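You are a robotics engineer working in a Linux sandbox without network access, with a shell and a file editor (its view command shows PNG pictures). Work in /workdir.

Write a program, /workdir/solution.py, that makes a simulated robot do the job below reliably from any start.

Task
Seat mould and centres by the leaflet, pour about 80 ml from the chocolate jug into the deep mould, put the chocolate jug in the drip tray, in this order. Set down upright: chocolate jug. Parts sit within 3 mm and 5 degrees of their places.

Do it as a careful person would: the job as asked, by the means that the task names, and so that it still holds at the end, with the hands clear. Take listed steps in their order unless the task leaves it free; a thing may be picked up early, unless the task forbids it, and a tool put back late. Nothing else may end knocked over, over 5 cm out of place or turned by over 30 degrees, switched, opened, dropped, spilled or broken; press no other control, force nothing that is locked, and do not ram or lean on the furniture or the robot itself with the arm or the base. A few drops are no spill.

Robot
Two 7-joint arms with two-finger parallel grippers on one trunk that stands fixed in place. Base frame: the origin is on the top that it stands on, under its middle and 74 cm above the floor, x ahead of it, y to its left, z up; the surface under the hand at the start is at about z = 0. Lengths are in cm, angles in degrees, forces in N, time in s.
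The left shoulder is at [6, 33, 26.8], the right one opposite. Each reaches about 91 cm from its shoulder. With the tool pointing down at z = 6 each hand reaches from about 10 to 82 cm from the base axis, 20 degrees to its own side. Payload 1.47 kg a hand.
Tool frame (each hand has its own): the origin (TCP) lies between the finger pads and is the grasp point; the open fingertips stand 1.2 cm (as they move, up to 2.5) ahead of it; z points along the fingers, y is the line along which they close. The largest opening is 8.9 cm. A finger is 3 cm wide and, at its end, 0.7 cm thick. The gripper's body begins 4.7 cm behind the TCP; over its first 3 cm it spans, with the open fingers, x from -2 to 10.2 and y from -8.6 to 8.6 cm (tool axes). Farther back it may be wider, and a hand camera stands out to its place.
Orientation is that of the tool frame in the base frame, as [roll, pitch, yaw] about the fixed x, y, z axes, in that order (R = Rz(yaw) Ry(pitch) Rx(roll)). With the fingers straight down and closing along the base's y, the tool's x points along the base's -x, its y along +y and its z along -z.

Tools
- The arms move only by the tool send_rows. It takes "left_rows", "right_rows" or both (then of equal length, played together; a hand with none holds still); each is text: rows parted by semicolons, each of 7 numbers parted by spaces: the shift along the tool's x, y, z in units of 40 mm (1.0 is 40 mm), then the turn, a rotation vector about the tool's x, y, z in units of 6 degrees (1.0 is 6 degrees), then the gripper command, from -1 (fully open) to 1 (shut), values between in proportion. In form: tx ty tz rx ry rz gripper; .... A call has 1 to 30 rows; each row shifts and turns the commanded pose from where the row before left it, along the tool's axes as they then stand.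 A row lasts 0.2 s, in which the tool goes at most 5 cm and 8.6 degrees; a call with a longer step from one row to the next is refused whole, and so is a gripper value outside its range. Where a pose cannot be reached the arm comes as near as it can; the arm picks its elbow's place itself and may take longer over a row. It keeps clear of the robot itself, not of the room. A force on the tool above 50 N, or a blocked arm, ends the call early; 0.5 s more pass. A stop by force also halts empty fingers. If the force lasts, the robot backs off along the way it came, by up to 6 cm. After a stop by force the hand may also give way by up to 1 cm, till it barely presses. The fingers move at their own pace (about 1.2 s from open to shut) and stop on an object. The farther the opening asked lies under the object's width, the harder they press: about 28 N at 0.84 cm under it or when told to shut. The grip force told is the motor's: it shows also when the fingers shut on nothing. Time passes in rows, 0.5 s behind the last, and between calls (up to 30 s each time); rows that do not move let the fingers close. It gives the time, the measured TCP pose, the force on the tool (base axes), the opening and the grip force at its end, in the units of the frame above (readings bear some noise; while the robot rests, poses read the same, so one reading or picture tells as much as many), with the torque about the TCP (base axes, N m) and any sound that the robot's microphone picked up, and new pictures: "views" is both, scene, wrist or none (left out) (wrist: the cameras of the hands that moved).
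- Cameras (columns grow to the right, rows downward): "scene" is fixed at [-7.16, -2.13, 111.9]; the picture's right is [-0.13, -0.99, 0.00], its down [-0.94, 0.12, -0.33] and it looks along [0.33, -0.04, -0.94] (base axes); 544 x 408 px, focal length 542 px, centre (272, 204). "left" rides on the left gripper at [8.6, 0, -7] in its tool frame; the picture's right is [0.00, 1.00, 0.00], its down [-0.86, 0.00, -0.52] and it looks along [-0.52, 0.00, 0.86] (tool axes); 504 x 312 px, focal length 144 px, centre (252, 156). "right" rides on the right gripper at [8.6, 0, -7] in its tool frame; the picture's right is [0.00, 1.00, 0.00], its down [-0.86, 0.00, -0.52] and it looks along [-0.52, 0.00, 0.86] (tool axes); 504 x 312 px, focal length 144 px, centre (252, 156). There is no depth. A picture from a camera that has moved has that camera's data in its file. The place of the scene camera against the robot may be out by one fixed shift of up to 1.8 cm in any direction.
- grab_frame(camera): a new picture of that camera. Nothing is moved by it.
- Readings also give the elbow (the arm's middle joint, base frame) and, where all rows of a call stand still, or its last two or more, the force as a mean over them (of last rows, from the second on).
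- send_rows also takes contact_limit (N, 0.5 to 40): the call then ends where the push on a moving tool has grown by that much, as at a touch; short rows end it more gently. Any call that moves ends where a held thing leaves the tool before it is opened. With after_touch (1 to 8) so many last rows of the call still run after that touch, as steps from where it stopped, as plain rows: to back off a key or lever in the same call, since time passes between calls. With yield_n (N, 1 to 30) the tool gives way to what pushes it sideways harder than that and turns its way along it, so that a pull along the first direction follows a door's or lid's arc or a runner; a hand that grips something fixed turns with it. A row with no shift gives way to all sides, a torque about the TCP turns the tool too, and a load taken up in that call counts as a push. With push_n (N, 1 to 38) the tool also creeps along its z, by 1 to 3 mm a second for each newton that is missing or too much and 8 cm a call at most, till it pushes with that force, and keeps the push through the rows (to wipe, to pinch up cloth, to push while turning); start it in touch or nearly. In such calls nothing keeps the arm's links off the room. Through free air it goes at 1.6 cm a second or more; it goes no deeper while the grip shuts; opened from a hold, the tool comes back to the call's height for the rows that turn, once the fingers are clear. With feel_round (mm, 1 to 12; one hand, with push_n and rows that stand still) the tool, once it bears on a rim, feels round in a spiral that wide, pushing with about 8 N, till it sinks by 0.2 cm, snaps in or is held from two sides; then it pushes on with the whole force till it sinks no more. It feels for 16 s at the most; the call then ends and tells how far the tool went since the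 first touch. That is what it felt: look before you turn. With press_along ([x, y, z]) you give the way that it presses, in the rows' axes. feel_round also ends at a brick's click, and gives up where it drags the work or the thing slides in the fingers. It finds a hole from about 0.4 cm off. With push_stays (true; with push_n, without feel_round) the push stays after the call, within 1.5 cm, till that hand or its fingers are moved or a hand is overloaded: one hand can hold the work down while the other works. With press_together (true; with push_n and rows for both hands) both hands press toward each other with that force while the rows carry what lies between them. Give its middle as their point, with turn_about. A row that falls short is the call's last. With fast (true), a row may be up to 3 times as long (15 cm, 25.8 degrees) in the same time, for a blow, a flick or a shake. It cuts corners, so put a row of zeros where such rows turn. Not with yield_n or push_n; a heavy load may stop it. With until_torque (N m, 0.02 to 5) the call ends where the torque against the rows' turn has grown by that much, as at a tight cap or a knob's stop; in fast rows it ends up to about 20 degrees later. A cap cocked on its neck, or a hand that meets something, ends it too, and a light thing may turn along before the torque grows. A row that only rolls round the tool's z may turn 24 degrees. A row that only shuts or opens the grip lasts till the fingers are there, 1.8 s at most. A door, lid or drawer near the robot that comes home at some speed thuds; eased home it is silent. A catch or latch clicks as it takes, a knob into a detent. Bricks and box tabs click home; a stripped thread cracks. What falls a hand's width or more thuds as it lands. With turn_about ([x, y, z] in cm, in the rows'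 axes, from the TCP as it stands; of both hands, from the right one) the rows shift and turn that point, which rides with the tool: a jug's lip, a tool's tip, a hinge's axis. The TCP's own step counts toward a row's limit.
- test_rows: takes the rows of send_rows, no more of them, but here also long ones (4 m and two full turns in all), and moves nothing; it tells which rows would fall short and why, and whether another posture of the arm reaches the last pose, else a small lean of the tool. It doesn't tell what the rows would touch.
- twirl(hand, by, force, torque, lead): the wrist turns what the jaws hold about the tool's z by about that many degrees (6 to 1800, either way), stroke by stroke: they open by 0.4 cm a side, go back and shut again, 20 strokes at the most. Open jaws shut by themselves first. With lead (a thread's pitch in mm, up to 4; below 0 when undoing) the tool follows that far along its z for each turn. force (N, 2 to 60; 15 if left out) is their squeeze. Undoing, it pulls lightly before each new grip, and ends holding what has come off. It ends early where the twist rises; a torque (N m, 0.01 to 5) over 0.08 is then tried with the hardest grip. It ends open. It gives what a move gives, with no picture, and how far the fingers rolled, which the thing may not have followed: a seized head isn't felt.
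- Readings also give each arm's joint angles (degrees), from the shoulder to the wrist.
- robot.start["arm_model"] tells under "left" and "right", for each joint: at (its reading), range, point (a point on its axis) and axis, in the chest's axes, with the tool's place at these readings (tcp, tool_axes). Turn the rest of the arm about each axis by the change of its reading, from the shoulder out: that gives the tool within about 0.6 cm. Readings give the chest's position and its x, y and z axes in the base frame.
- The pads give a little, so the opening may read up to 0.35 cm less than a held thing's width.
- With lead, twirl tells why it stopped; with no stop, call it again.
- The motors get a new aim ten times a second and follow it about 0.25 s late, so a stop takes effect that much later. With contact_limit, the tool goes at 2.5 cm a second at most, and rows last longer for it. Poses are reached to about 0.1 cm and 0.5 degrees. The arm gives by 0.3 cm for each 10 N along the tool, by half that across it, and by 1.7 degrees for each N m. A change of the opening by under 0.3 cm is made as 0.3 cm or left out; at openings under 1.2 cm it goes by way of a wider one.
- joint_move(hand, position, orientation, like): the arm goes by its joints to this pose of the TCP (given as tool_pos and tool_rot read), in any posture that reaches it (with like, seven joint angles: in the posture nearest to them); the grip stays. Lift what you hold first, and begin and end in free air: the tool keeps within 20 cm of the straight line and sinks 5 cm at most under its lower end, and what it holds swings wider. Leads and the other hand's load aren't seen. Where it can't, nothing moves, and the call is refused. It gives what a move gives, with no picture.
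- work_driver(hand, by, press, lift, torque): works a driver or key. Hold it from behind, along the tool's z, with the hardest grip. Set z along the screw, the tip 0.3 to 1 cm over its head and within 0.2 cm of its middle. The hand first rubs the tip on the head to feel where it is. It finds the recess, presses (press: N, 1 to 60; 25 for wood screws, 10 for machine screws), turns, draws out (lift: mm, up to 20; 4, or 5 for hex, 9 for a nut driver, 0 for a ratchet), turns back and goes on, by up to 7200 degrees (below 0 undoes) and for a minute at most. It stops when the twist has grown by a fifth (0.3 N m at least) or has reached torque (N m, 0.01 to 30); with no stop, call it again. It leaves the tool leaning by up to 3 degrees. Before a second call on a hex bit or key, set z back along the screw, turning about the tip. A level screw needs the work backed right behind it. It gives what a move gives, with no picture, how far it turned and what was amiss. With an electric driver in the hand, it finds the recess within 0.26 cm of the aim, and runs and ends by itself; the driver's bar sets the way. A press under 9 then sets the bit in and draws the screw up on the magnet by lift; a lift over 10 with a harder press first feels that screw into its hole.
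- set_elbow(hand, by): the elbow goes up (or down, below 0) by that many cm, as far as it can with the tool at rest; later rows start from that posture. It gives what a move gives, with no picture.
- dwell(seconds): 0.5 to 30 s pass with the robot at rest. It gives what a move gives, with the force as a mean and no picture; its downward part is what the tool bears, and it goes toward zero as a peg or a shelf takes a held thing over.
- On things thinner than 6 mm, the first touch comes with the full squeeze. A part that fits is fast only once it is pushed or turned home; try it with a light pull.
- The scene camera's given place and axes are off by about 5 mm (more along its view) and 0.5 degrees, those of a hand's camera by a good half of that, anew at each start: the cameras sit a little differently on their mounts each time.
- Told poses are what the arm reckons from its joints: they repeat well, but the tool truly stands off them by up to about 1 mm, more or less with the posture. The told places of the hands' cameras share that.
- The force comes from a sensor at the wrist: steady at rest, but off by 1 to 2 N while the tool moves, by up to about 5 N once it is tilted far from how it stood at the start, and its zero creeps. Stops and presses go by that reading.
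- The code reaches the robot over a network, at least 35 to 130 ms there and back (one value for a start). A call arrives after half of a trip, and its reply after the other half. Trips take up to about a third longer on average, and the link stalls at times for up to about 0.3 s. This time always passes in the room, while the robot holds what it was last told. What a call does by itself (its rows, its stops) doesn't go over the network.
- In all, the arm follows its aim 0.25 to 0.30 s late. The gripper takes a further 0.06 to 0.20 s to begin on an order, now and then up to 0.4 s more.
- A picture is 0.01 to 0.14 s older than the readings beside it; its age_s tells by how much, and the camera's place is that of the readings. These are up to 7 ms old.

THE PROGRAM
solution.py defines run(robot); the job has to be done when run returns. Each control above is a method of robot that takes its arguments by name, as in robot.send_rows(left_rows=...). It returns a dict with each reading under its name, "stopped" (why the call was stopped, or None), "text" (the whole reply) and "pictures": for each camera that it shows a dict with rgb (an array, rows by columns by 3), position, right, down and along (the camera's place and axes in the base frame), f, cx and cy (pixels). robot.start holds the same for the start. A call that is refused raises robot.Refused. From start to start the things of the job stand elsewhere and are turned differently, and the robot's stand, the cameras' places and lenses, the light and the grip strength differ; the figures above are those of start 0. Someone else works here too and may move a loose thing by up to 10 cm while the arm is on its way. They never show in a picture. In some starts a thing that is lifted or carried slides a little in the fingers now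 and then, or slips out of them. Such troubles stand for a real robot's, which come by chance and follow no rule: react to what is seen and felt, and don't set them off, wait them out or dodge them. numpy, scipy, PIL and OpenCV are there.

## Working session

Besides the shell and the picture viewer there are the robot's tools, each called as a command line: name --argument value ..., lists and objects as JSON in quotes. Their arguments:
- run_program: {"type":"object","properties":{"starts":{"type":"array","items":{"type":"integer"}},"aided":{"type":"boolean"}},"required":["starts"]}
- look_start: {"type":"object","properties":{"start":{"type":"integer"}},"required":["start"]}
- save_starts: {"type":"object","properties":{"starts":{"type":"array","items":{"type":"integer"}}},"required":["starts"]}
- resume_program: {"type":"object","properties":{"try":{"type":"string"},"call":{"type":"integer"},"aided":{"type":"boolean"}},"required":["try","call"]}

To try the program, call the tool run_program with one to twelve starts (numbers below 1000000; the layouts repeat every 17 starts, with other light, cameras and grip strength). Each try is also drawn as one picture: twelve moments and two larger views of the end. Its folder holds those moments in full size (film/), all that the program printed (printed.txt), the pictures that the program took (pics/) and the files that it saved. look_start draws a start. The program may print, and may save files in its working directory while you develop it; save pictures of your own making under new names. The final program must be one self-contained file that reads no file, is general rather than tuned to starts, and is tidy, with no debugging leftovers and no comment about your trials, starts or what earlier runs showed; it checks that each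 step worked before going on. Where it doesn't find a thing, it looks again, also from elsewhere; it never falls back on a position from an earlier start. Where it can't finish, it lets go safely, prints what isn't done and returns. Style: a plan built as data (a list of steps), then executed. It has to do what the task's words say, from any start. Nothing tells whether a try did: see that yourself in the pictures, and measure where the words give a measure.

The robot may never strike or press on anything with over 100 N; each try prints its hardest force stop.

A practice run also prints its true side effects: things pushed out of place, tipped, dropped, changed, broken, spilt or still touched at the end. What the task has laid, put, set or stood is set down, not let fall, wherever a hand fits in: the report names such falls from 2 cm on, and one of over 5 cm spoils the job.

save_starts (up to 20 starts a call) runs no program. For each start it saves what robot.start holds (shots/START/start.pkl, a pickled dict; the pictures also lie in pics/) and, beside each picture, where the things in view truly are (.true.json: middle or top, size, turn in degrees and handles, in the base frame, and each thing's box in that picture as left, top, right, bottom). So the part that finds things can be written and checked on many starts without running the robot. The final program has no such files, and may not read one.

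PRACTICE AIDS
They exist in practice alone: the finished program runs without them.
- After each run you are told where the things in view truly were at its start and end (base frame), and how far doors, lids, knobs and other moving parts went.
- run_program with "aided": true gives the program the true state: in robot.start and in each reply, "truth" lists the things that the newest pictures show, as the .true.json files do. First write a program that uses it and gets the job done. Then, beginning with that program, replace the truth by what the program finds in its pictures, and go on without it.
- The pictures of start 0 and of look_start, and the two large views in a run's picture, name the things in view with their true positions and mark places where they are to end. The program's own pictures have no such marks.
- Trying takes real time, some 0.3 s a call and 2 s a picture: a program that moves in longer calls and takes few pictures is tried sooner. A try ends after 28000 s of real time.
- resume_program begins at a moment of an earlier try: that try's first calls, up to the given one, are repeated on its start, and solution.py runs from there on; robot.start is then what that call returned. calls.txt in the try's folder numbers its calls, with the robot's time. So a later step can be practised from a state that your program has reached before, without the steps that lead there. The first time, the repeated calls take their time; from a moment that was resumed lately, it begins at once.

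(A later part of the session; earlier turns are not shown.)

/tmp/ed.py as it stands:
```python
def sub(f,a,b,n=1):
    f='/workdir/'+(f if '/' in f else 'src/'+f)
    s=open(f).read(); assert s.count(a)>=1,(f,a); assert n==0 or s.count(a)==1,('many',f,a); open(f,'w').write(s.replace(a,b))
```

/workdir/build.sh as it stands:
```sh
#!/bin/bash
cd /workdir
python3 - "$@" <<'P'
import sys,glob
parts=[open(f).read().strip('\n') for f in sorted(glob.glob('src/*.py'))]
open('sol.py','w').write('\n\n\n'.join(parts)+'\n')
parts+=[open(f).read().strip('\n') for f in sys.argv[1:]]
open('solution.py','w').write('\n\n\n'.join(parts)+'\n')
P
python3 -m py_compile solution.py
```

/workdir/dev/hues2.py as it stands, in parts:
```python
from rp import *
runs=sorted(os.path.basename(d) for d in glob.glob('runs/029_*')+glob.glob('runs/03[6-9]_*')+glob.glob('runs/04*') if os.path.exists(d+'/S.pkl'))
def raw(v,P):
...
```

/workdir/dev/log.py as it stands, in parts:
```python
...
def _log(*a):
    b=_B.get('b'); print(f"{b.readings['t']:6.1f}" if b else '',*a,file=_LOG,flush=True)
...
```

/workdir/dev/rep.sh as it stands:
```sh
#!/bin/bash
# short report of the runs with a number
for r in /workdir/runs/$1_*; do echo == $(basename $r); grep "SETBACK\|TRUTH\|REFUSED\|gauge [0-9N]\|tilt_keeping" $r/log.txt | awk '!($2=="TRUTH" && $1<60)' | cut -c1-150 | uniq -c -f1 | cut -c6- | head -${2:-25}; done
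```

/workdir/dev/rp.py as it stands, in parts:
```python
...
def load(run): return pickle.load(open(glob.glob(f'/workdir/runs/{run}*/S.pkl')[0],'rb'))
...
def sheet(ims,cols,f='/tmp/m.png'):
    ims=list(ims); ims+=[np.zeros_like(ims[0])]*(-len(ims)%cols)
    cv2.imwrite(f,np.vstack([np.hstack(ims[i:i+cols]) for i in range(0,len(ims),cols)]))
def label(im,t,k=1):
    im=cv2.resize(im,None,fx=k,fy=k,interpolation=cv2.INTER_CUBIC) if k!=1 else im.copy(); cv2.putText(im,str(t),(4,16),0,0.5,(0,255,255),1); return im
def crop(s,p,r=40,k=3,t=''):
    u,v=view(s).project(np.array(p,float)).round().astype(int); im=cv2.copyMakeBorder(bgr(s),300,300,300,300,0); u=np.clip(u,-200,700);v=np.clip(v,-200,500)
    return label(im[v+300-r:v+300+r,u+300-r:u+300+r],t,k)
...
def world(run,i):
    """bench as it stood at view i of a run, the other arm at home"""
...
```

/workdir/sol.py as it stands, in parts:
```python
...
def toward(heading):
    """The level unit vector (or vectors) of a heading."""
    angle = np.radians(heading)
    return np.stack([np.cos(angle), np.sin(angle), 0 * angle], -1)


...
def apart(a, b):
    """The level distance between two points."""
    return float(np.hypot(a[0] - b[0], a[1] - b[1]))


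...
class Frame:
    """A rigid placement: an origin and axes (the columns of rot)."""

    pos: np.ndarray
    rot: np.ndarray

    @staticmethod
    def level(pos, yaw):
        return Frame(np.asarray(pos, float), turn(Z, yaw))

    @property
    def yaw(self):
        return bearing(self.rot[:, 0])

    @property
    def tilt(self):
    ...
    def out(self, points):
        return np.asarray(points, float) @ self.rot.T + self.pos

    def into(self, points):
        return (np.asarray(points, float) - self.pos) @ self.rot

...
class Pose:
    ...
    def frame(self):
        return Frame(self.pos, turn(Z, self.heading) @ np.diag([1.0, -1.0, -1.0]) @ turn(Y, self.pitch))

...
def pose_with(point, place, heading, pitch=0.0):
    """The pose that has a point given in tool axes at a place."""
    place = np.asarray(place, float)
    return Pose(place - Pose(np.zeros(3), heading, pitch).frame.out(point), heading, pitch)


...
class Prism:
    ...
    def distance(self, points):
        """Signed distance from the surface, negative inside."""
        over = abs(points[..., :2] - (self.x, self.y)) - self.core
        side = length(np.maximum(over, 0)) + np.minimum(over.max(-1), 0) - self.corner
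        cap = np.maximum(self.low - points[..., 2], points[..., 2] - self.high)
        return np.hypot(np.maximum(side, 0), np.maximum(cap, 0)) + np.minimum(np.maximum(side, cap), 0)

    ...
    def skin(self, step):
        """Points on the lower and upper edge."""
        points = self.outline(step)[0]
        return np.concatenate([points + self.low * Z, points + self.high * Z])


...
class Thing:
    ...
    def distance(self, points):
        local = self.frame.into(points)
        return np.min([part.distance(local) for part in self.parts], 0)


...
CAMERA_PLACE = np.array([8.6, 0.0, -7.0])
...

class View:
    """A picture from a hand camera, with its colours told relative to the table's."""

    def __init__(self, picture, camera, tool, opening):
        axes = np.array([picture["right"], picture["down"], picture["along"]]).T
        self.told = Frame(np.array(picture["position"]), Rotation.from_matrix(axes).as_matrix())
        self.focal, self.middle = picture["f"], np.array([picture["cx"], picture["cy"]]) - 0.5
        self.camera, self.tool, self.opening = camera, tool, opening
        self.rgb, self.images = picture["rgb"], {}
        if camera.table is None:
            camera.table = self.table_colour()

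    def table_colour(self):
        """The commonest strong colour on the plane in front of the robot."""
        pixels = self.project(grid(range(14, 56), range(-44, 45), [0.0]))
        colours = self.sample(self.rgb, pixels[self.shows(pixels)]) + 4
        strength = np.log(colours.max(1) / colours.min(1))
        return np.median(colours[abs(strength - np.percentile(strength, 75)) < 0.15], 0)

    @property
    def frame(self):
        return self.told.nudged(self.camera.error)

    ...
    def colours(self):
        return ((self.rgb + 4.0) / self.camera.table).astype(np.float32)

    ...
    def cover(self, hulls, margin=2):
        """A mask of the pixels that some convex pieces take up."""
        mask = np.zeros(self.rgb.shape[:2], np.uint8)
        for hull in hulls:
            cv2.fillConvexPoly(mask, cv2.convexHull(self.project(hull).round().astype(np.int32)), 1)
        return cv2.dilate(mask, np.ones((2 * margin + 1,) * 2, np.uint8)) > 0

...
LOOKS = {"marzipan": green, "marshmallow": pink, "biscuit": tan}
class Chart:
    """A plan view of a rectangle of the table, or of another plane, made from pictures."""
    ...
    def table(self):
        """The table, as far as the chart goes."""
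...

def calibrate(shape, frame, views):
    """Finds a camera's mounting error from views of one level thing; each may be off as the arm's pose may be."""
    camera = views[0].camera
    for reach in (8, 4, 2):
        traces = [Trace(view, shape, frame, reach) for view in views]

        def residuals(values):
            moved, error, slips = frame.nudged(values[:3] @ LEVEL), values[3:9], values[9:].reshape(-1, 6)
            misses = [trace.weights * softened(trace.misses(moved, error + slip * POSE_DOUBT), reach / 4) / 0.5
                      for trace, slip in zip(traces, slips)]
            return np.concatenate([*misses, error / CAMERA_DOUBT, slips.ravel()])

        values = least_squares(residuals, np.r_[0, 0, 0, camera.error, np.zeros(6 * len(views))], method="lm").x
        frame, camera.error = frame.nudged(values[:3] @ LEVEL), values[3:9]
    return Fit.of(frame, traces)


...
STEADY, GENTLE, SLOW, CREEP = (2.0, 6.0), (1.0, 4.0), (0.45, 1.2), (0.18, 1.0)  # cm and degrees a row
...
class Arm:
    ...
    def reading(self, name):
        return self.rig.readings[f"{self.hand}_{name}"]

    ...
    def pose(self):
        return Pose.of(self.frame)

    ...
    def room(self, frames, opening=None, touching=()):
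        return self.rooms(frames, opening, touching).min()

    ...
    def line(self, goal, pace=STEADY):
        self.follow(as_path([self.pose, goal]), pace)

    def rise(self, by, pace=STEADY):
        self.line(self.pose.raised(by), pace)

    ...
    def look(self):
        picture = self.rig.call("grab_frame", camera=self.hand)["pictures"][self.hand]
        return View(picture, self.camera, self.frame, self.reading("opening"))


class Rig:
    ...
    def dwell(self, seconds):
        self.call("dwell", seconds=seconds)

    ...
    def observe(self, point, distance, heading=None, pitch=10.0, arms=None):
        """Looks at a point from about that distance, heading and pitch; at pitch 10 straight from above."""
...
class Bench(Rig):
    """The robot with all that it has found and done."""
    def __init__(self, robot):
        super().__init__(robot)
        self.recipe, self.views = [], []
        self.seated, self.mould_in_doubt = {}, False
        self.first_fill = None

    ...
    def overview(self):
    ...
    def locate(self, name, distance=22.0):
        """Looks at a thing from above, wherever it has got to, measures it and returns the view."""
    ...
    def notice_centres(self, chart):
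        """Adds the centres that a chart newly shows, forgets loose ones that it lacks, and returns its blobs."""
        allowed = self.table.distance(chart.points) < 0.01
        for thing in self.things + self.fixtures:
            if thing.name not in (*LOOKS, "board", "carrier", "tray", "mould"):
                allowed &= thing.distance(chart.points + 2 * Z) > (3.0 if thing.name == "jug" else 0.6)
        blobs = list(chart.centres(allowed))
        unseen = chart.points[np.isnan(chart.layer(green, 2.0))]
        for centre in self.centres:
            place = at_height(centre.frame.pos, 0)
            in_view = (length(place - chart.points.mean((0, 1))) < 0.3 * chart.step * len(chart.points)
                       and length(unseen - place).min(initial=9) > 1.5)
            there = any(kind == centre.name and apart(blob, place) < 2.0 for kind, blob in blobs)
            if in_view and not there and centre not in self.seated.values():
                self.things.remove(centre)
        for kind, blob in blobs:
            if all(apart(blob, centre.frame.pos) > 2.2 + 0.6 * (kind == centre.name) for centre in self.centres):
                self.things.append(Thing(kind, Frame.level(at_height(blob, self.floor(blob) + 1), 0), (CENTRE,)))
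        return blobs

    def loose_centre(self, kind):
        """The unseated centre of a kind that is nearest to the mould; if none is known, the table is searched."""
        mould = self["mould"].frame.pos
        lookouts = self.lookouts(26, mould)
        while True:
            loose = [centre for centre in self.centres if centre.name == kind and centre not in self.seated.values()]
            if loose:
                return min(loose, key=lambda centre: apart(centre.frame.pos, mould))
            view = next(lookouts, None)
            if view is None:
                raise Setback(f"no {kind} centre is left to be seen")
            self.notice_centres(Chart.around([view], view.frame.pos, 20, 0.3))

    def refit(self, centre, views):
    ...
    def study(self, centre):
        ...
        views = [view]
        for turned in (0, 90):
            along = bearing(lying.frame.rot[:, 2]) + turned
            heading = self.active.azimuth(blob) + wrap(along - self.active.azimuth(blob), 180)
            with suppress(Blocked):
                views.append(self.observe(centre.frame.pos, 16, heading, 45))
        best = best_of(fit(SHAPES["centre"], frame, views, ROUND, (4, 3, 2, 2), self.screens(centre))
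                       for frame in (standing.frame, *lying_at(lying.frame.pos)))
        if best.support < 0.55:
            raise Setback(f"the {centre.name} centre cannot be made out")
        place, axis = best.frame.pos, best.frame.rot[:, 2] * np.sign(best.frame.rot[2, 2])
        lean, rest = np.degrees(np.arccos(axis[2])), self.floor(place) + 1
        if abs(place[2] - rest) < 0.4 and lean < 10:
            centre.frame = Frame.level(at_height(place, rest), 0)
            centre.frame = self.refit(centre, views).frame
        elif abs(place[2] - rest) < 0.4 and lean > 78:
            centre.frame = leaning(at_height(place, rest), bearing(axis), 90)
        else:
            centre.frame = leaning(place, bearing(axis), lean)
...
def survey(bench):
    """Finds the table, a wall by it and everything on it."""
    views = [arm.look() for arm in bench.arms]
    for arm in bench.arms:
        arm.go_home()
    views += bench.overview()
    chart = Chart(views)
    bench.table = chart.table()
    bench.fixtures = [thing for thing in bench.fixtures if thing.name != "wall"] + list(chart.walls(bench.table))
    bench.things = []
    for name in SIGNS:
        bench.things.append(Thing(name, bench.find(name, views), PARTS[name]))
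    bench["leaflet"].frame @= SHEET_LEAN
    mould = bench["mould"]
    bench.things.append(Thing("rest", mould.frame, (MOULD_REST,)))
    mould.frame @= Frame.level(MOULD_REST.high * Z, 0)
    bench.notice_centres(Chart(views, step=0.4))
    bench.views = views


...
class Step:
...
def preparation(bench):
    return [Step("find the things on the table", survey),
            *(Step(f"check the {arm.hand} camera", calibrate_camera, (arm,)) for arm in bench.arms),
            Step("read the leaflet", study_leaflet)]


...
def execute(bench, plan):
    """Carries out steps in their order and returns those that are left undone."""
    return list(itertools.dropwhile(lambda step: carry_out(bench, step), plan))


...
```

```bash
cd /workdir && ./py - <<'E'
from ed import sub
sub('30_views.py','''        self.rgb, self.images = picture["rgb"], {}
        if camera.table is None:
            camera.table = self.table_colour()
''','''        self.rgb, self.images = picture["rgb"], {}
''')
sub('30_views.py','''        strength = np.log(colours.max(1) / colours.min(1))
        return np.median(colours[abs(strength - np.percentile(strength, 75)) < 0.15], 0)
''','''        strengths = strength(colours)
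        return np.median(colours[abs(strengths - np.percentile(strengths, 75, method="nearest")) < 0.15], 0)
''')
sub('30_views.py','''class View:''','''def strength(colours):
    return np.log(colours.max(-1) / colours.min(-1))


class View:''')
sub('30_views.py','''    @staticmethod
    def sample(''','''    def without(self, thing):
        """The view with a large convex thing blanked out."""
        view, points = copy(self), thing.frame.out(thing.parts[0].skin(1.0))
        points = points[self.frame.into(points)[:, 2] > 1]
        view.unhidden = self.unhidden & ~self.cover([points] if len(points) else [])
        return view

    @staticmethod
    def sample(''')
sub('50_bench.py','''    views += bench.overview()
    chart = Chart(views)
''','''    views += bench.overview()
    for camera in (arm.camera for arm in bench.arms):
        camera.table = max((view.table_colour() for view in views if view.camera is camera), key=strength)
    chart = Chart(views)
''')
sub('50_bench.py','''        allowed = self.table.distance(chart.points) < 0.01
        for thing''','''        chart.views = [view.without(self["leaflet"]) for view in chart.views]
        allowed = self.table.distance(chart.points) < 0.01
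        for thing''')
sub('50_bench.py','''        self.seated, self.mould_in_doubt = {}, False
''','''        self.seated, self.doubts, self.mould_in_doubt = {}, Counter(), False
''')
sub('50_bench.py','''            loose = [centre for centre in self.centres if centre.name == kind and centre not in self.seated.values()]
            if loose:
                return min(loose, key=lambda centre: apart(centre.frame.pos, mould))
            view = next(lookouts, None)
            if view is None:
''','''            loose = [centre for centre in self.centres
                     if centre.name == kind and centre not in self.seated.values() and self.doubts[centre] < 2]
            if loose:
                return min(loose, key=lambda centre: (self.doubts[centre], apart(centre.frame.pos, mould)))
            view = next(lookouts, None)
            if view is None:
                self.doubts.clear()
''')
sub('50_bench.py','''        if best.support < 0.55:
            raise''','''        if best.support < 0.55:
            self.doubts[centre] += 1
            raise''')
E
./build.sh; cat > dev/blobs.py <<'E'
"""false and missed centres of the survey, replayed"""
from rp import *
import sol
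def replay(run):
    S=load(run); n=next(i for i,s in enumerate(S) if 'calibrate' in s['tag'] or s['things']); 
    b,a,s=world(run,n); b.things=[t for t in b.things if t.name not in LOOKS]
    for hand in ('left','right'):
        tab=max((view(x).table_colour() for x in S[:n] if x['hand']==hand),key=strength)
        for x in S:
            if x['hand']==hand: x['table']=tab
    views=[view(x) for x in S[:n]]
    b.notice_centres(Chart(views,step=0.4))
    T=[t for t in b.robot.start['truth'] if 'centre' in t['name']]
    false=[(c.name[:5],*c.frame.pos[:2].round().astype(int).tolist()) for c in b.centres if not any(c.name in t['name'] and apart(t['centre'],c.frame.pos)<2.2 for t in T)]
    miss=[(t['name'][:5],t['centre'][:2]) for t in T if not any(c.name in t['name'] and apart(t['centre'],c.frame.pos)<2.2 for c in b.centres)]
    if false or miss: print(run,n,len(T),len(b.centres),'false',false,'miss',miss,flush=True)
for r in sys.argv[1:] or sorted(os.path.basename(d) for d in glob.glob('runs/029_*')+glob.glob('runs/03[6-9]_*')+glob.glob('runs/04*')): 
    if os.path.exists(f'runs/{r}/S.pkl'): replay(r)
E
./py dev/blobs.py 2>&1 | cut -c1-260; dev/rep.sh 038 14
```

```text
029_start207 8 12 11 false [('marsh', -7, 1)] miss [('biscu', [29.3, 48.5]), ('biscu', [26.7, 33.9])]
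029_start214 8 12 9 false [] miss [('biscu', [35.4, 36.7]), ('biscu', [32.4, 31.1]), ('biscu', [32.2, 25.0])]
036_start205 8 12 11 false [] miss [('biscu', [27.6, 35.3])]
036_start206 8 12 14 false [('biscu', -1, 67), ('biscu', -1, 60)] miss []
036_start218 8 12 14 false [('marsh', -7, 1), ('biscu', -5, 62), ('biscu', 0, 56), ('biscu', -2, 62)] miss [('biscu', [30.7, 23.6]), ('biscu', [23.6, 20.3])]
038_start307 8 12 11 false [] miss [('biscu', [27.7, 35.3])]
== 038_start307
 1  604.4     TRUTH marzipan centre [51.  48.1  1.4] 25 -> [50.6 47.7  1. ] 0
 1  707.1     gauge 112.46755264803251
 1  707.1     tilt_keeping 56.72665570478602
 1  707.1     tilt_keeping 79.16876699341981
 2  760.7     gauge None
== 038_start309
 1  134.2     TRUTH marshmallow centre [ 63.  -20.8   1.3] 24 -> [ 62.6 -21.1   1. ] 0
 1  213.5 SETBACK the right arm was stopped: stopped in row 1 (right hand): the held thing left the tool; the commanded pose is now the measured one
 1  465.9     TRUTH marshmallow centre [ 63.1 -23.9   1.5] 156 -> [ 62.6 -24.2   1. ] 180
 1  516.9     TRUTH marzipan centre [42.3 23.9  1. ] 0 -> [58.1 39.6  1. ] 0
 1  759.1 SETBACK the biscuit centre is not where it should be between the fingers
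 3  811.4     TRUTH marzipan centre [42.3 23.9  1. ] 0 -> [58.1 39.6  1. ] 0
 2  928.8     TRUTH marzipan centre [36.  27.3  1.8] 0 -> [58.1 39.6  1. ] 0
 1 1123.2     TRUTH marzipan centre [28.9  5.5  1.9] 0 -> [32.8  1.3  1.9] 0
 1 1138.2     gauge 97.91234887539068
 1 1138.2     tilt_keeping 60.41908072185677
 1 1138.2     tilt_keeping 85.52763289927574
 1 1190.3     gauge 14.931611729854197
== 038_start310
 1  208.6     TRUTH marshmallow centre [45.  59.9  1.2] 166 -> [44.8 59.7  1. ] 180
 1  544.0 SETBACK the left arm was stopped: stopped in row 1 (left hand): the held thing left the tool; the commanded pose is now the measured one
 1  664.8     gauge 90.67496292144837
 1  664.8     tilt_keeping 62.23362178436728
 1  664.8     tilt_keeping 89.9
 1  714.2     gauge 5.788796842811001
== 038_start311
 1  634.7     gauge 95.16111982536887
 1  634.7     tilt_keeping 61.10747321781827
 1  634.7     tilt_keeping 87.21633495596305
 1  689.8 SETBACK the jug has slid in the hand
 1  731.7     tilt_keeping 61.10747321781827
 1  731.7     tilt_keeping 87.21633495596305
 1  780.5     gauge 32.2026388840669
 1  831.1     gauge 30.717272012171804
== 038_start312
 1  152.5     TRUTH marshmallow centre [ 57.  -42.1   1.4] 24 -> [ 56.5 -42.    1. ] 0
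 1  498.2     TRUTH marzipan centre [14.9 18.2  1.4] 156 -> [15.  17.6  1. ] 180
 1  647.8 SETBACK the right arm was stopped: stopped in row 1 (right hand): the held thing left the tool; the commanded pose is now the measured one
 1  992.6     gauge 96.03241648583706
 1  992.6     tilt_keeping 60.88933817728134
 1  992.6     tilt_keeping 86.63827787846375
 1 1044.5     gauge 0.0
== 038_start314
 1  217.4   REFUSED joint_move was refused: it found no way there; nothing moved left [52.0, 19.0, 25.0, 71.0, 7.0, 118.0, -148.0] [15.1 -9.9 37. ]
 1  254.3 SETBACK the left arm fell short of [ 13. -10.   4.]
 1  263.8     TRUTH marshmallow centre [ 8.7 -3.   1.2] 17 -> [ 8.9 -3.1  1. ] 0
 1  279.9   REFUSED joint_move was refused: it found no way there; nothing moved left [38.0, 25.0, 44.0, 103.0, -15.0, 76.0, -148.0] [ 17.7 -13.5  15. ]
 1  290.8   REFUSED joint_move was refused: it found no way there; nothing moved left [81.0, -13.0, -0.0, 140.0, 10.0, 47.0, 29.0] [ 9.9 -7.2 17.9]
12  421.0 SETBACK the biscuit centre cannot be made out
== 038_start317
 1  199.0     TRUTH biscuit centre [25.8 23.5  1.8] 0 -> [23.1 24.8  1.8] 0
 1  287.7 SETBACK the biscuit centre is not to be seen where it was
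 1  615.8     gauge 100.53113328182647
 1  615.8     tilt_keeping 59.76388366616011
 1  615.8     tilt_keeping 84.16508003596769
 1  665.2     gauge 8.977660676872162
 1  672.3 SETBACK the jug has slid in the hand
== 038_start318
10  106.4     TRUTH marzipan centre [47.8 35.6  1.8] 0 -> [53.4 40.6  1.8] 0
 1  521.8     TRUTH marzipan centre [42.5  8.   1.9] 0 -> [53.4 40.6  1.8] 0
 4  583.0     TRUTH marzipan centre [28.9  7.6  1.9] 0 -> [33.3 11.3  1.9] 0
 1  661.8     gauge 93.19088914133239
 1  661.8     tilt_keeping 61.60133963326301
 1  661.8     tilt_keeping 88.84289163843732
 1  713.9     gauge 6.193371427412817
== 038_start319
 1  136.8     TRUTH marshmallow centre [26.9 41.   1.8] 0 -> [29.1 36.7  1.8] 0
 1  136.8 SETBACK the marshmallow centre is not where it should be between the fingers
 1  141.7 SETBACK the marshmallow centre is not to be seen where it was
 1  384.5 SETBACK the left arm was stopped: stopped in row 5 (left hand): the held thing left the tool; the commanded pose is now the measured one
 1  584.9 SETBACK the left arm was stopped: stopped in row 1 (left hand): the held thing left the tool; the commanded pose is now the measured one
 1  752.7 SETBACK the jug has slid in the hand
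 1  800.3     gauge 92.17089042507268
 1  800.3     tilt_keeping 61.85747882475443
 1  800.3     tilt_keeping 89.9
 1  816.3 SETBACK the jug has slid in the hand
 1  858.8     tilt_keeping 61.85747882475443
 1  858.8     tilt_keeping 89.9
 2  909.3     gauge None
```

```bash
cd /workdir && ./py - <<'E'
from rp import *
S=load('038_start307')
print([t for t in S[-5]['truth'] if 'jug' in t['name'] or 'mould' in t['name']])
E
awk '/STEP pour/{f=1} f' runs/038_start307/log.txt | grep -v "look\|sight" | cut -c1-150 | sed -n '8,70p'
```

```text
[{'name': 'deep mould', 'centre': [27.8, -8.6, 1.5], 'size': [23.8, 12.0, 1.9], 'yaw': -9.0, 'tilt': 0, 'foot_top_z': [0.5, 2.4]}, {'name': 'chocolate jug', 'centre': [28.4, -47.0, 7.0], 'size': [9.2, 5.7, 8.5], 'yaw': -90.0, 'tilt': 0, 'foot_top_z': [2.7, 11.2]}]
 665.1     fit jug [104] s0.85/160 [ 36.31 -25.76   0.  ] y51.8 t0.0 moved[-0.09 -0.16  0.  ] true [ 35.2 -27.1   4.3] y-128.0 t0 d[1.11 1.34]
 665.1     fit jug [104] s0.85/160 [ 36.31 -25.76   0.  ] y51.8 t0.0 moved[0. 0. 0.] true [ 35.2 -27.1   4.3] y-128.0 t0 d[1.11 1.34]
 665.1     oriented [ 36.34 -25.75   0.  ] 51 true [ 35.2 -27.1   4.3] y-128.0 t0 d[1.14 1.35]
 672.8   #401 send_ r [ 29.53 -22.66  15.33] h-27 p10 q o8.89 g0.1 F[-0.1, -0.3, -0.4]   grip<grip_jug<take_jug
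 674.1   #402 joint r [ 31.36 -21.49  22.23] h-26 p18 q[31, -60, -1, 168, -11, 52, 63] o8.89 g0.0 F[-0.8, 0.0, -0.4]   
 677.8   #403 joint r [ 38.78 -26.13  21.25] h50 p33 q[-10, -51, 19, 169, 50, 38, -83] o8.89 g0.0 F[-0.9, 0.4, -0.6]   
 679.7   #404 joint r [ 36.36 -25.71  13.52] h51 p25 q[-10, -36, 19, 169, 50, 38, -83] o8.89 g0.1 F[-0.6, 0.8, -0.4]   
 679.7     fit jug [105] s0.76/160 [ 36.23 -25.8   -0.16] y51.0 t0.0 moved[-0.11 -0.05 -0.16] true [ 35.2 -27.1   4.3] y-128.0 t0 d[1.03 1.3 ]
 684.3   #406 send_ r [ 36.17 -25.88   6.34] h51 p25 q o8.89 g0.0 F[-0.8, 0.4, -0.1]   play<feel<grip_jug
 684.3     fit jug [106] s0.66/145 [ 36.22 -25.81   0.07] y51.0 t0.0 moved[-0.   -0.01  0.22] true [ 35.2 -27.1   4.3] y-128.0 t0 d[1.02 1.29]
 685.7   #408 send_ r [ 36.3  -25.88   6.55] h51 p25 q o8.89 g0.1 F[-0.7, 0.3, -0.2]   play<feel<grip_jug
 687.9   #409 send_ r [ 36.3  -25.88   6.54] h51 p25 q o5.55 g27.8 F[-0.6, 0.3, -0.1]   grip<grip_jug<take_jug
 689.4   #411 send_ r [ 36.25 -25.85   9.13] h51 p25 q o5.55 g27.6 F[-0.8, 0.2, -2.3]   play<follow<line
 692.5   #412 send_ r [ 37.38 -24.69   9.34] h66 p25 q o5.55 g27.6 F[-0.8, 0.4, -2.1]   play<escort<travel
 694.6   #414 send_ r [ 38.47 -23.44   9.6 ] h82 p25 q o5.55 g27.3 F[-0.8, 0.4, -1.6]   play<escort<travel
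 696.3   #416 send_ r [ 39.74 -22.25   9.95] h98 p25 q o5.55 g27.7 F[-0.6, 0.6, -1.7]   play<escort<travel
 698.4   #418 send_ r [ 40.71 -20.99  10.08] h113 p25 q o5.55 g27.1 F[-0.5, 0.5, -1.4]   play<escort<travel
 700.4   #420 send_ r [ 42.02 -19.85  10.44] h129 p25 q o5.55 g27.5 F[-0.4, 0.5, -1.5]   play<escort<travel
 702.5   #422 send_ r [ 43.11 -18.56  10.64] h144 p25 q o5.55 g27.5 F[-0.2, 0.6, -1.4]   play<escort<travel
 703.9   #424 send_ r [ 43.45 -18.3   10.65] h148 p25 q o5.55 g27.5 F[-0.3, 0.4, -1.6]   play<escort<travel
 703.9     fit mould [115] s0.94/137 [27.8  -8.65  0.55] y170.5 t0.0 moved[ 0.05 -0.01  0.  ] true [27.8 -8.6  1.5] y-9.0 t0 d[-0.   -0.05]
 707.1   #427 dwell r [ 43.41 -18.21  10.66] h148 p25 q o5.55 g27.7 F[-0.3, 0.5, -1.6]   
 707.1     chocolate_level 4.833822662183763
 707.1     chocolate_level None
 707.1     chocolate_level None
 707.1     chocolate_level None
 707.1     chocolate_level None
 707.1     chocolate_level None
 707.1     gauge 112.46755264803251
 707.1     tilt_keeping 56.72665570478602
 707.1     tilt_keeping 79.16876699341981
 707.1     fit carrier [118] s1.00/63 [27.87 -8.64  0.  ] y170.1 t0.0 moved[ 0.05 -0.02  0.  ] true [27.8 -8.6  0.7] y170.0 t0 d[ 0.07 -0.04]
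 710.1   #431 send_ r [ 43.5  -18.29  10.74] h148 p25 q o5.55 g27.7 F[-0.3, 0.5, -1.6]   play<follow<line
 712.1   #432 send_ r [ 42.16 -17.42  11.18] h148 p11 q o5.55 g27.9 F[-0.1, 0.2, -1.7]   play<escort<tip_jug
 714.9   #434 send_ r [ 38.82 -15.42  11.27] h148 p3 q o5.55 g27.4 F[-0.2, -0.2, -1.8]   play<escort<tip_jug
 717.6   #436 send_ r [ 35.45 -13.22  11.26] h148 p-5 q o5.55 g27.1 F[-0.2, -0.3, -1.8]   play<escort<tip_jug
 720.2   #438 send_ r [ 32.07 -11.19  11.04] h148 p-14 q o5.55 g27.5 F[-0.4, -0.3, -2.2]   play<escort<tip_jug
 721.8   #440 send_ r [ 31.27 -10.64  10.65] h148 p-23 q o5.55 g28.1 F[-0.5, -0.7, -2.5]   play<escort<tip_jug
 728.3   #442 send_ r [30.15 -9.98  9.83] h148 p-54 q o5.55 g27.3 F[-1.1, -1.0, -2.7]   play<follow<tip_jug
 740.9   #443 dwell r [30.15 -9.99  9.83] h148 p-54 q o5.55 g27.4 F[-1.2, -1.2, -2.3]   
 743.3   #444 send_ r [ 31.19 -10.65  10.59] h148 p-24 q o5.55 g27.0 F[-0.4, -0.5, -1.5]   play<follow<tip_jug
 745.9   #445 dwell r [ 31.2  -10.64  10.6 ] h148 p-24 q o5.55 g27.6 F[-0.5, -0.6, -1.7]   
 747.9   #446 send_ r [ 32.93 -11.7   11.12] h148 p-12 q o5.55 g27.6 F[-0.4, -0.2, -1.0]   play<escort<tip_jug
 750.9   #448 send_ r [ 36.31 -13.84  11.23] h148 p-3 q o5.55 g27.7 F[-0.2, -0.1, -1.3]   play<escort<tip_jug
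 753.4   #450 send_ r [ 39.64 -15.9   11.24] h148 p5 q o5.55 g27.9 F[-0.3, -0.1, -0.9]   play<escort<tip_jug
 755.9   #452 send_ r [ 42.98 -17.94  11.11] h148 p14 q o5.55 g28.1 F[-0.3, 0.3, -0.7]   play<escort<tip_jug
 757.8   #454 send_ r [ 43.54 -18.16  10.84] h148 p25 q o5.55 g27.5 F[0.0, 0.6, -0.6]   play<escort<tip_jug
 760.7   #456 dwell r [ 43.52 -18.15  10.8 ] h148 p25 q o5.55 g27.4 F[-0.2, 0.4, -0.6]   
 760.7     chocolate_level None
 760.7     chocolate_level None
 760.7     gauge None
 760.7     fit carrier [131] s1.00/64 [27.85 -8.64  0.  ] y170.1 t0.0 moved[-0.02 -0.    0.  ] true [27.8 -8.6  0.7] y170.0 t0 d[ 0.05 -0.04]
 762.9   #460 send_ r [ 43.41 -18.28  10.65] h148 p25 q o5.55 g27.5 F[0.2, 0.5, -0.6]   play<follow<line
 764.8   #461 send_ r [ 42.21 -17.41  11.21] h149 p11 q o5.55 g27.5 F[0.0, 0.4, -0.9]   play<escort<tip_jug
 767.5   #463 send_ r [ 38.75 -15.44  11.32] h148 p3 q o5.55 g27.8 F[0.0, 0.0, -1.0]   play<escort<tip_jug
 770.1   #465 send_ r [ 35.47 -13.23  11.22] h148 p-5 q o5.55 g27.5 F[0.0, -0.1, -1.1]   play<escort<tip_jug
 772.6   #467 send_ r [ 32.08 -11.13  11.04] h148 p-13 q o5.55 g27.7 F[0.0, -0.6, -1.4]   play<escort<tip_jug
 774.5   #469 send_ r [ 31.15 -10.62  10.65] h148 p-24 q o5.55 g27.3 F[-0.4, -0.6, -1.5]   play<escort<tip_jug
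 781.2   #471 send_ r [30.03 -9.95 10.4 ] h148 p-57 q o5.55 g26.8 F[-1.1, -1.0, -2.3]   play<follow<tip_jug
 793.8   #472 dwell r [30.03 -9.95 10.4 ] h148 p-57 q o5.55 g27.2 F[-0.9, -1.0, -2.2]   
 796.5   #473 send_ r [ 31.19 -10.62  10.63] h148 p-24 q o5.55 g28.3 F[-0.5, -0.6, -1.7]   play<follow<tip_jug
 799.1   #474 dwell r [ 31.19 -10.62  10.63] h148 p-24 q o5.55 g27.5 F[-0.4, -0.7, -1.8]   
 801.0   #475 send_ r [ 32.95 -11.78  11.11] h148 p-12 q o5.55 g27.5 F[-0.3, 0.0, -1.3]   play<escort<tip_jug
```

```bash
cd /workdir && ./py - <<'E'
from rp import *
ims=[]
for run,idx in (('038_start307',(104,105,106,112,116,129)),):
    S=load(run)
    for i in idx:
        j=[t for t in S[i+1 if i<107 else i]['things'] if t[0]=='jug'][0]; f=Frame(j[1],j[2])
        ims.append(crop(S[i],f.out([0,0,8.5]),55,3,f"{i} {S[i]['tag'][:22]}"))
sheet(ims,3)
E
```

```text
(no output)
```

View /tmp/m.png

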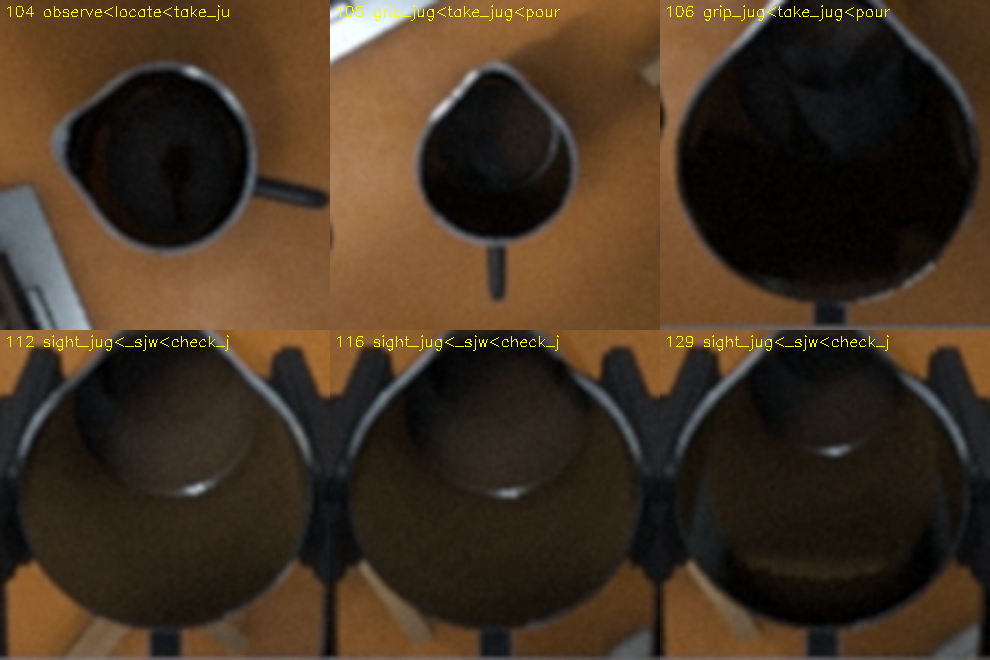

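```bash
cd /workdir && cat > dev/jugviews.py <<'E'
from rp import *
import re
def runs(): return sorted(os.path.basename(d) for d in glob.glob('runs/029_*')+glob.glob('runs/03[6-9]_*')+glob.glob('runs/04*') if os.path.exists(d+'/S.pkl'))
def collect():
    out={}
    for r in runs():
        S=load(r); L=[]; poured=False
        for i,s in enumerate(S[:-1]):
            tag=s['tag']
            if 'tip_jug' in tag: poured=True
            if 'locate<take_jug' in tag or 'locate<pour' in tag and False: kind='top'
            elif tag.startswith('grip_jug'): kind='hover' if s['tool'][0][2]>10 else 'open'
            elif 'jug_is_in_tray' in tag: kind='top'
            elif tag.startswith('sight_jug'): kind='held'
            else: continue
            j=[t for t in S[i+(kind!='held')]['things'] if t[0]=='jug'][0]; f=Frame(j[1],j[2])
            if f.tilt>4: continue
            L.append(dict(i=i,kind=kind,poured=poured,s={k:v for k,v in s.items() if k not in('things',)},frame=(f.pos,f.rot)))
        if L: out[r]=L
    pickle.dump(out,open('/tmp/jugviews.pkl','wb')); return out
if __name__=='__main__':
    D=collect(); ims=[]
    for r,L in list(D.items())[-12:]:
        for kind in ('top','hover'):
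            for poured in (False,True):
                x=next((x for x in L if x['kind']==kind and x['poured']==poured),None)
                if x is None or (poured and kind=='hover'): continue
                im=crop(x['s'],Frame(*x['frame']).out([0,0,8.5]),36,1)
                im=np.clip(255*(im/110.)**0.75,0,255).astype(np.uint8)
                ims.append(label(cv2.resize(im,None,fx=2.4,fy=2.4,interpolation=cv2.INTER_CUBIC),f"{r[-3:]} {kind} {'e' if poured else ''}"))
    sheet(ims,6)
E
./py dev/jugviews.py
```

```text
(no output)
```

View /tmp/m.png

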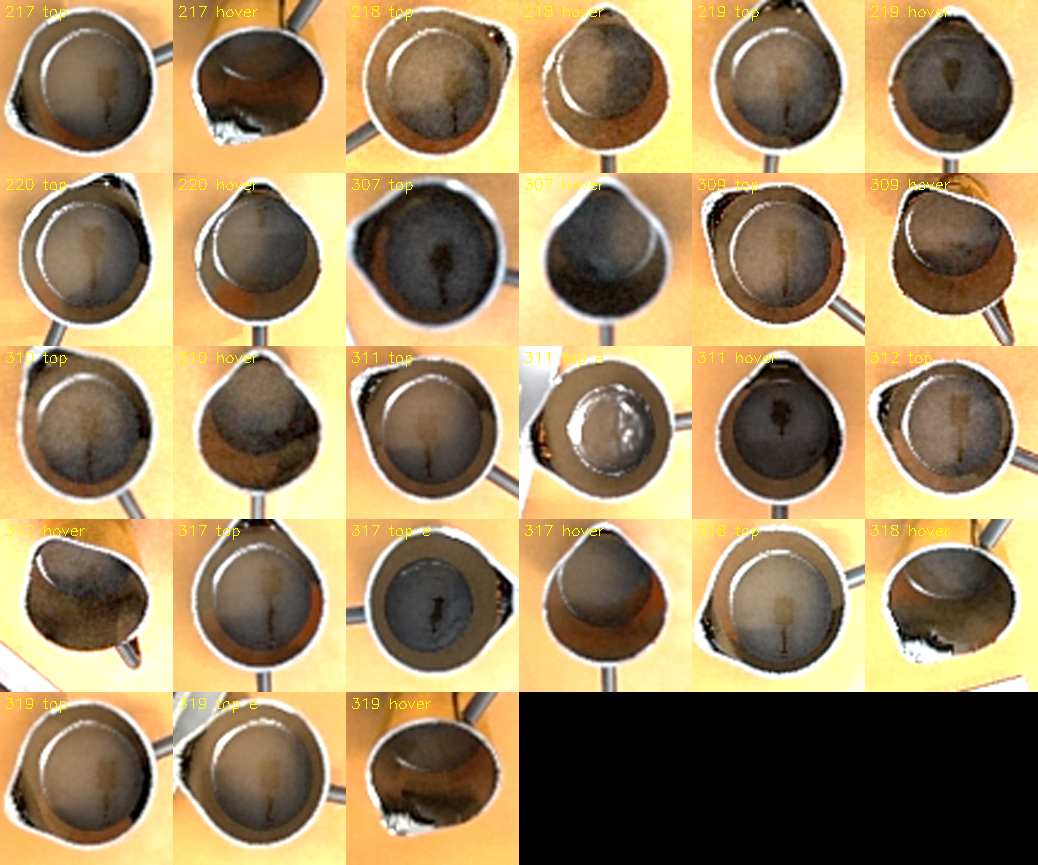

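```bash
cd /workdir && cat > /tmp/gx.py <<'E'

def _jugviews(b,tag):
    b.locate('jug',16); jug=b['jug']; v=b.observe(jug.frame.out(8.5*Z),12); a=b.active; h=a.pose.heading
    for up,offs in ((9,[(0,0),(2.2,0),(0,2.2),(-2.2,0),(0,-2.2)]),(6.5,[(0,0),(1.8,0),(-1.8,0)]),(13,[(0,0),(3,0),(-3,0)])):
        for f,l in offs:
            p=pose_with(CAMERA_PLACE,jug.frame.out(8.5*Z)+up*Z+f*toward(h)+l*toward(h+90),h,10)
            if a.room([p.frame])<0.8: _log('no room',up,f,l); continue
            try: a.line(p,GENTLE)
            except Setback: continue
            a.look(); _S[-1]['tag']=f'{tag} {up} {f} {l}'
    a.rise(6)
def run(robot):
    global tilt_keeping,gauge
    try:
        b=Bench(robot); _B['b']=b
        execute(b,preparation(b)[:3]+[Step('mould',seat_mould),Step('views',_jugviews,('full',))])
        n=int(round(abs(robot.start['left_tool_pos'][0]*100+robot.start['right_tool_pos'][1]*100)))
        T=[74,78,82,85,87,89.9][n%6]; print('TILT',T); _log('TILT',T)
        tilt_keeping=lambda v: 60 if v>60 else T
        g=gauge; seq=iter([96]+[0]*9)
        def gauge(b,a):
            g(b,a); b.dwell(3); _log('WEIGH',a.reading('mean force')); return next(seq)
        execute(b,[Step('pour',pour,(80,),4),Step('tray',stand_jug_in_tray),Step('views',_jugviews,('rest',))])
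    finally:
        _pk.dump({k:v for k,v in robot.start.items() if k!='pictures'},open('start.pkl','wb')); _pk.dump(_S,open('S.pkl','wb'))
E
cat dev/log.py /tmp/gx.py > /tmp/gx_all.py; cp /tmp/gx.py dev/gx.py; ./build.sh /tmp/gx_all.py
```

```text
(no output)
```

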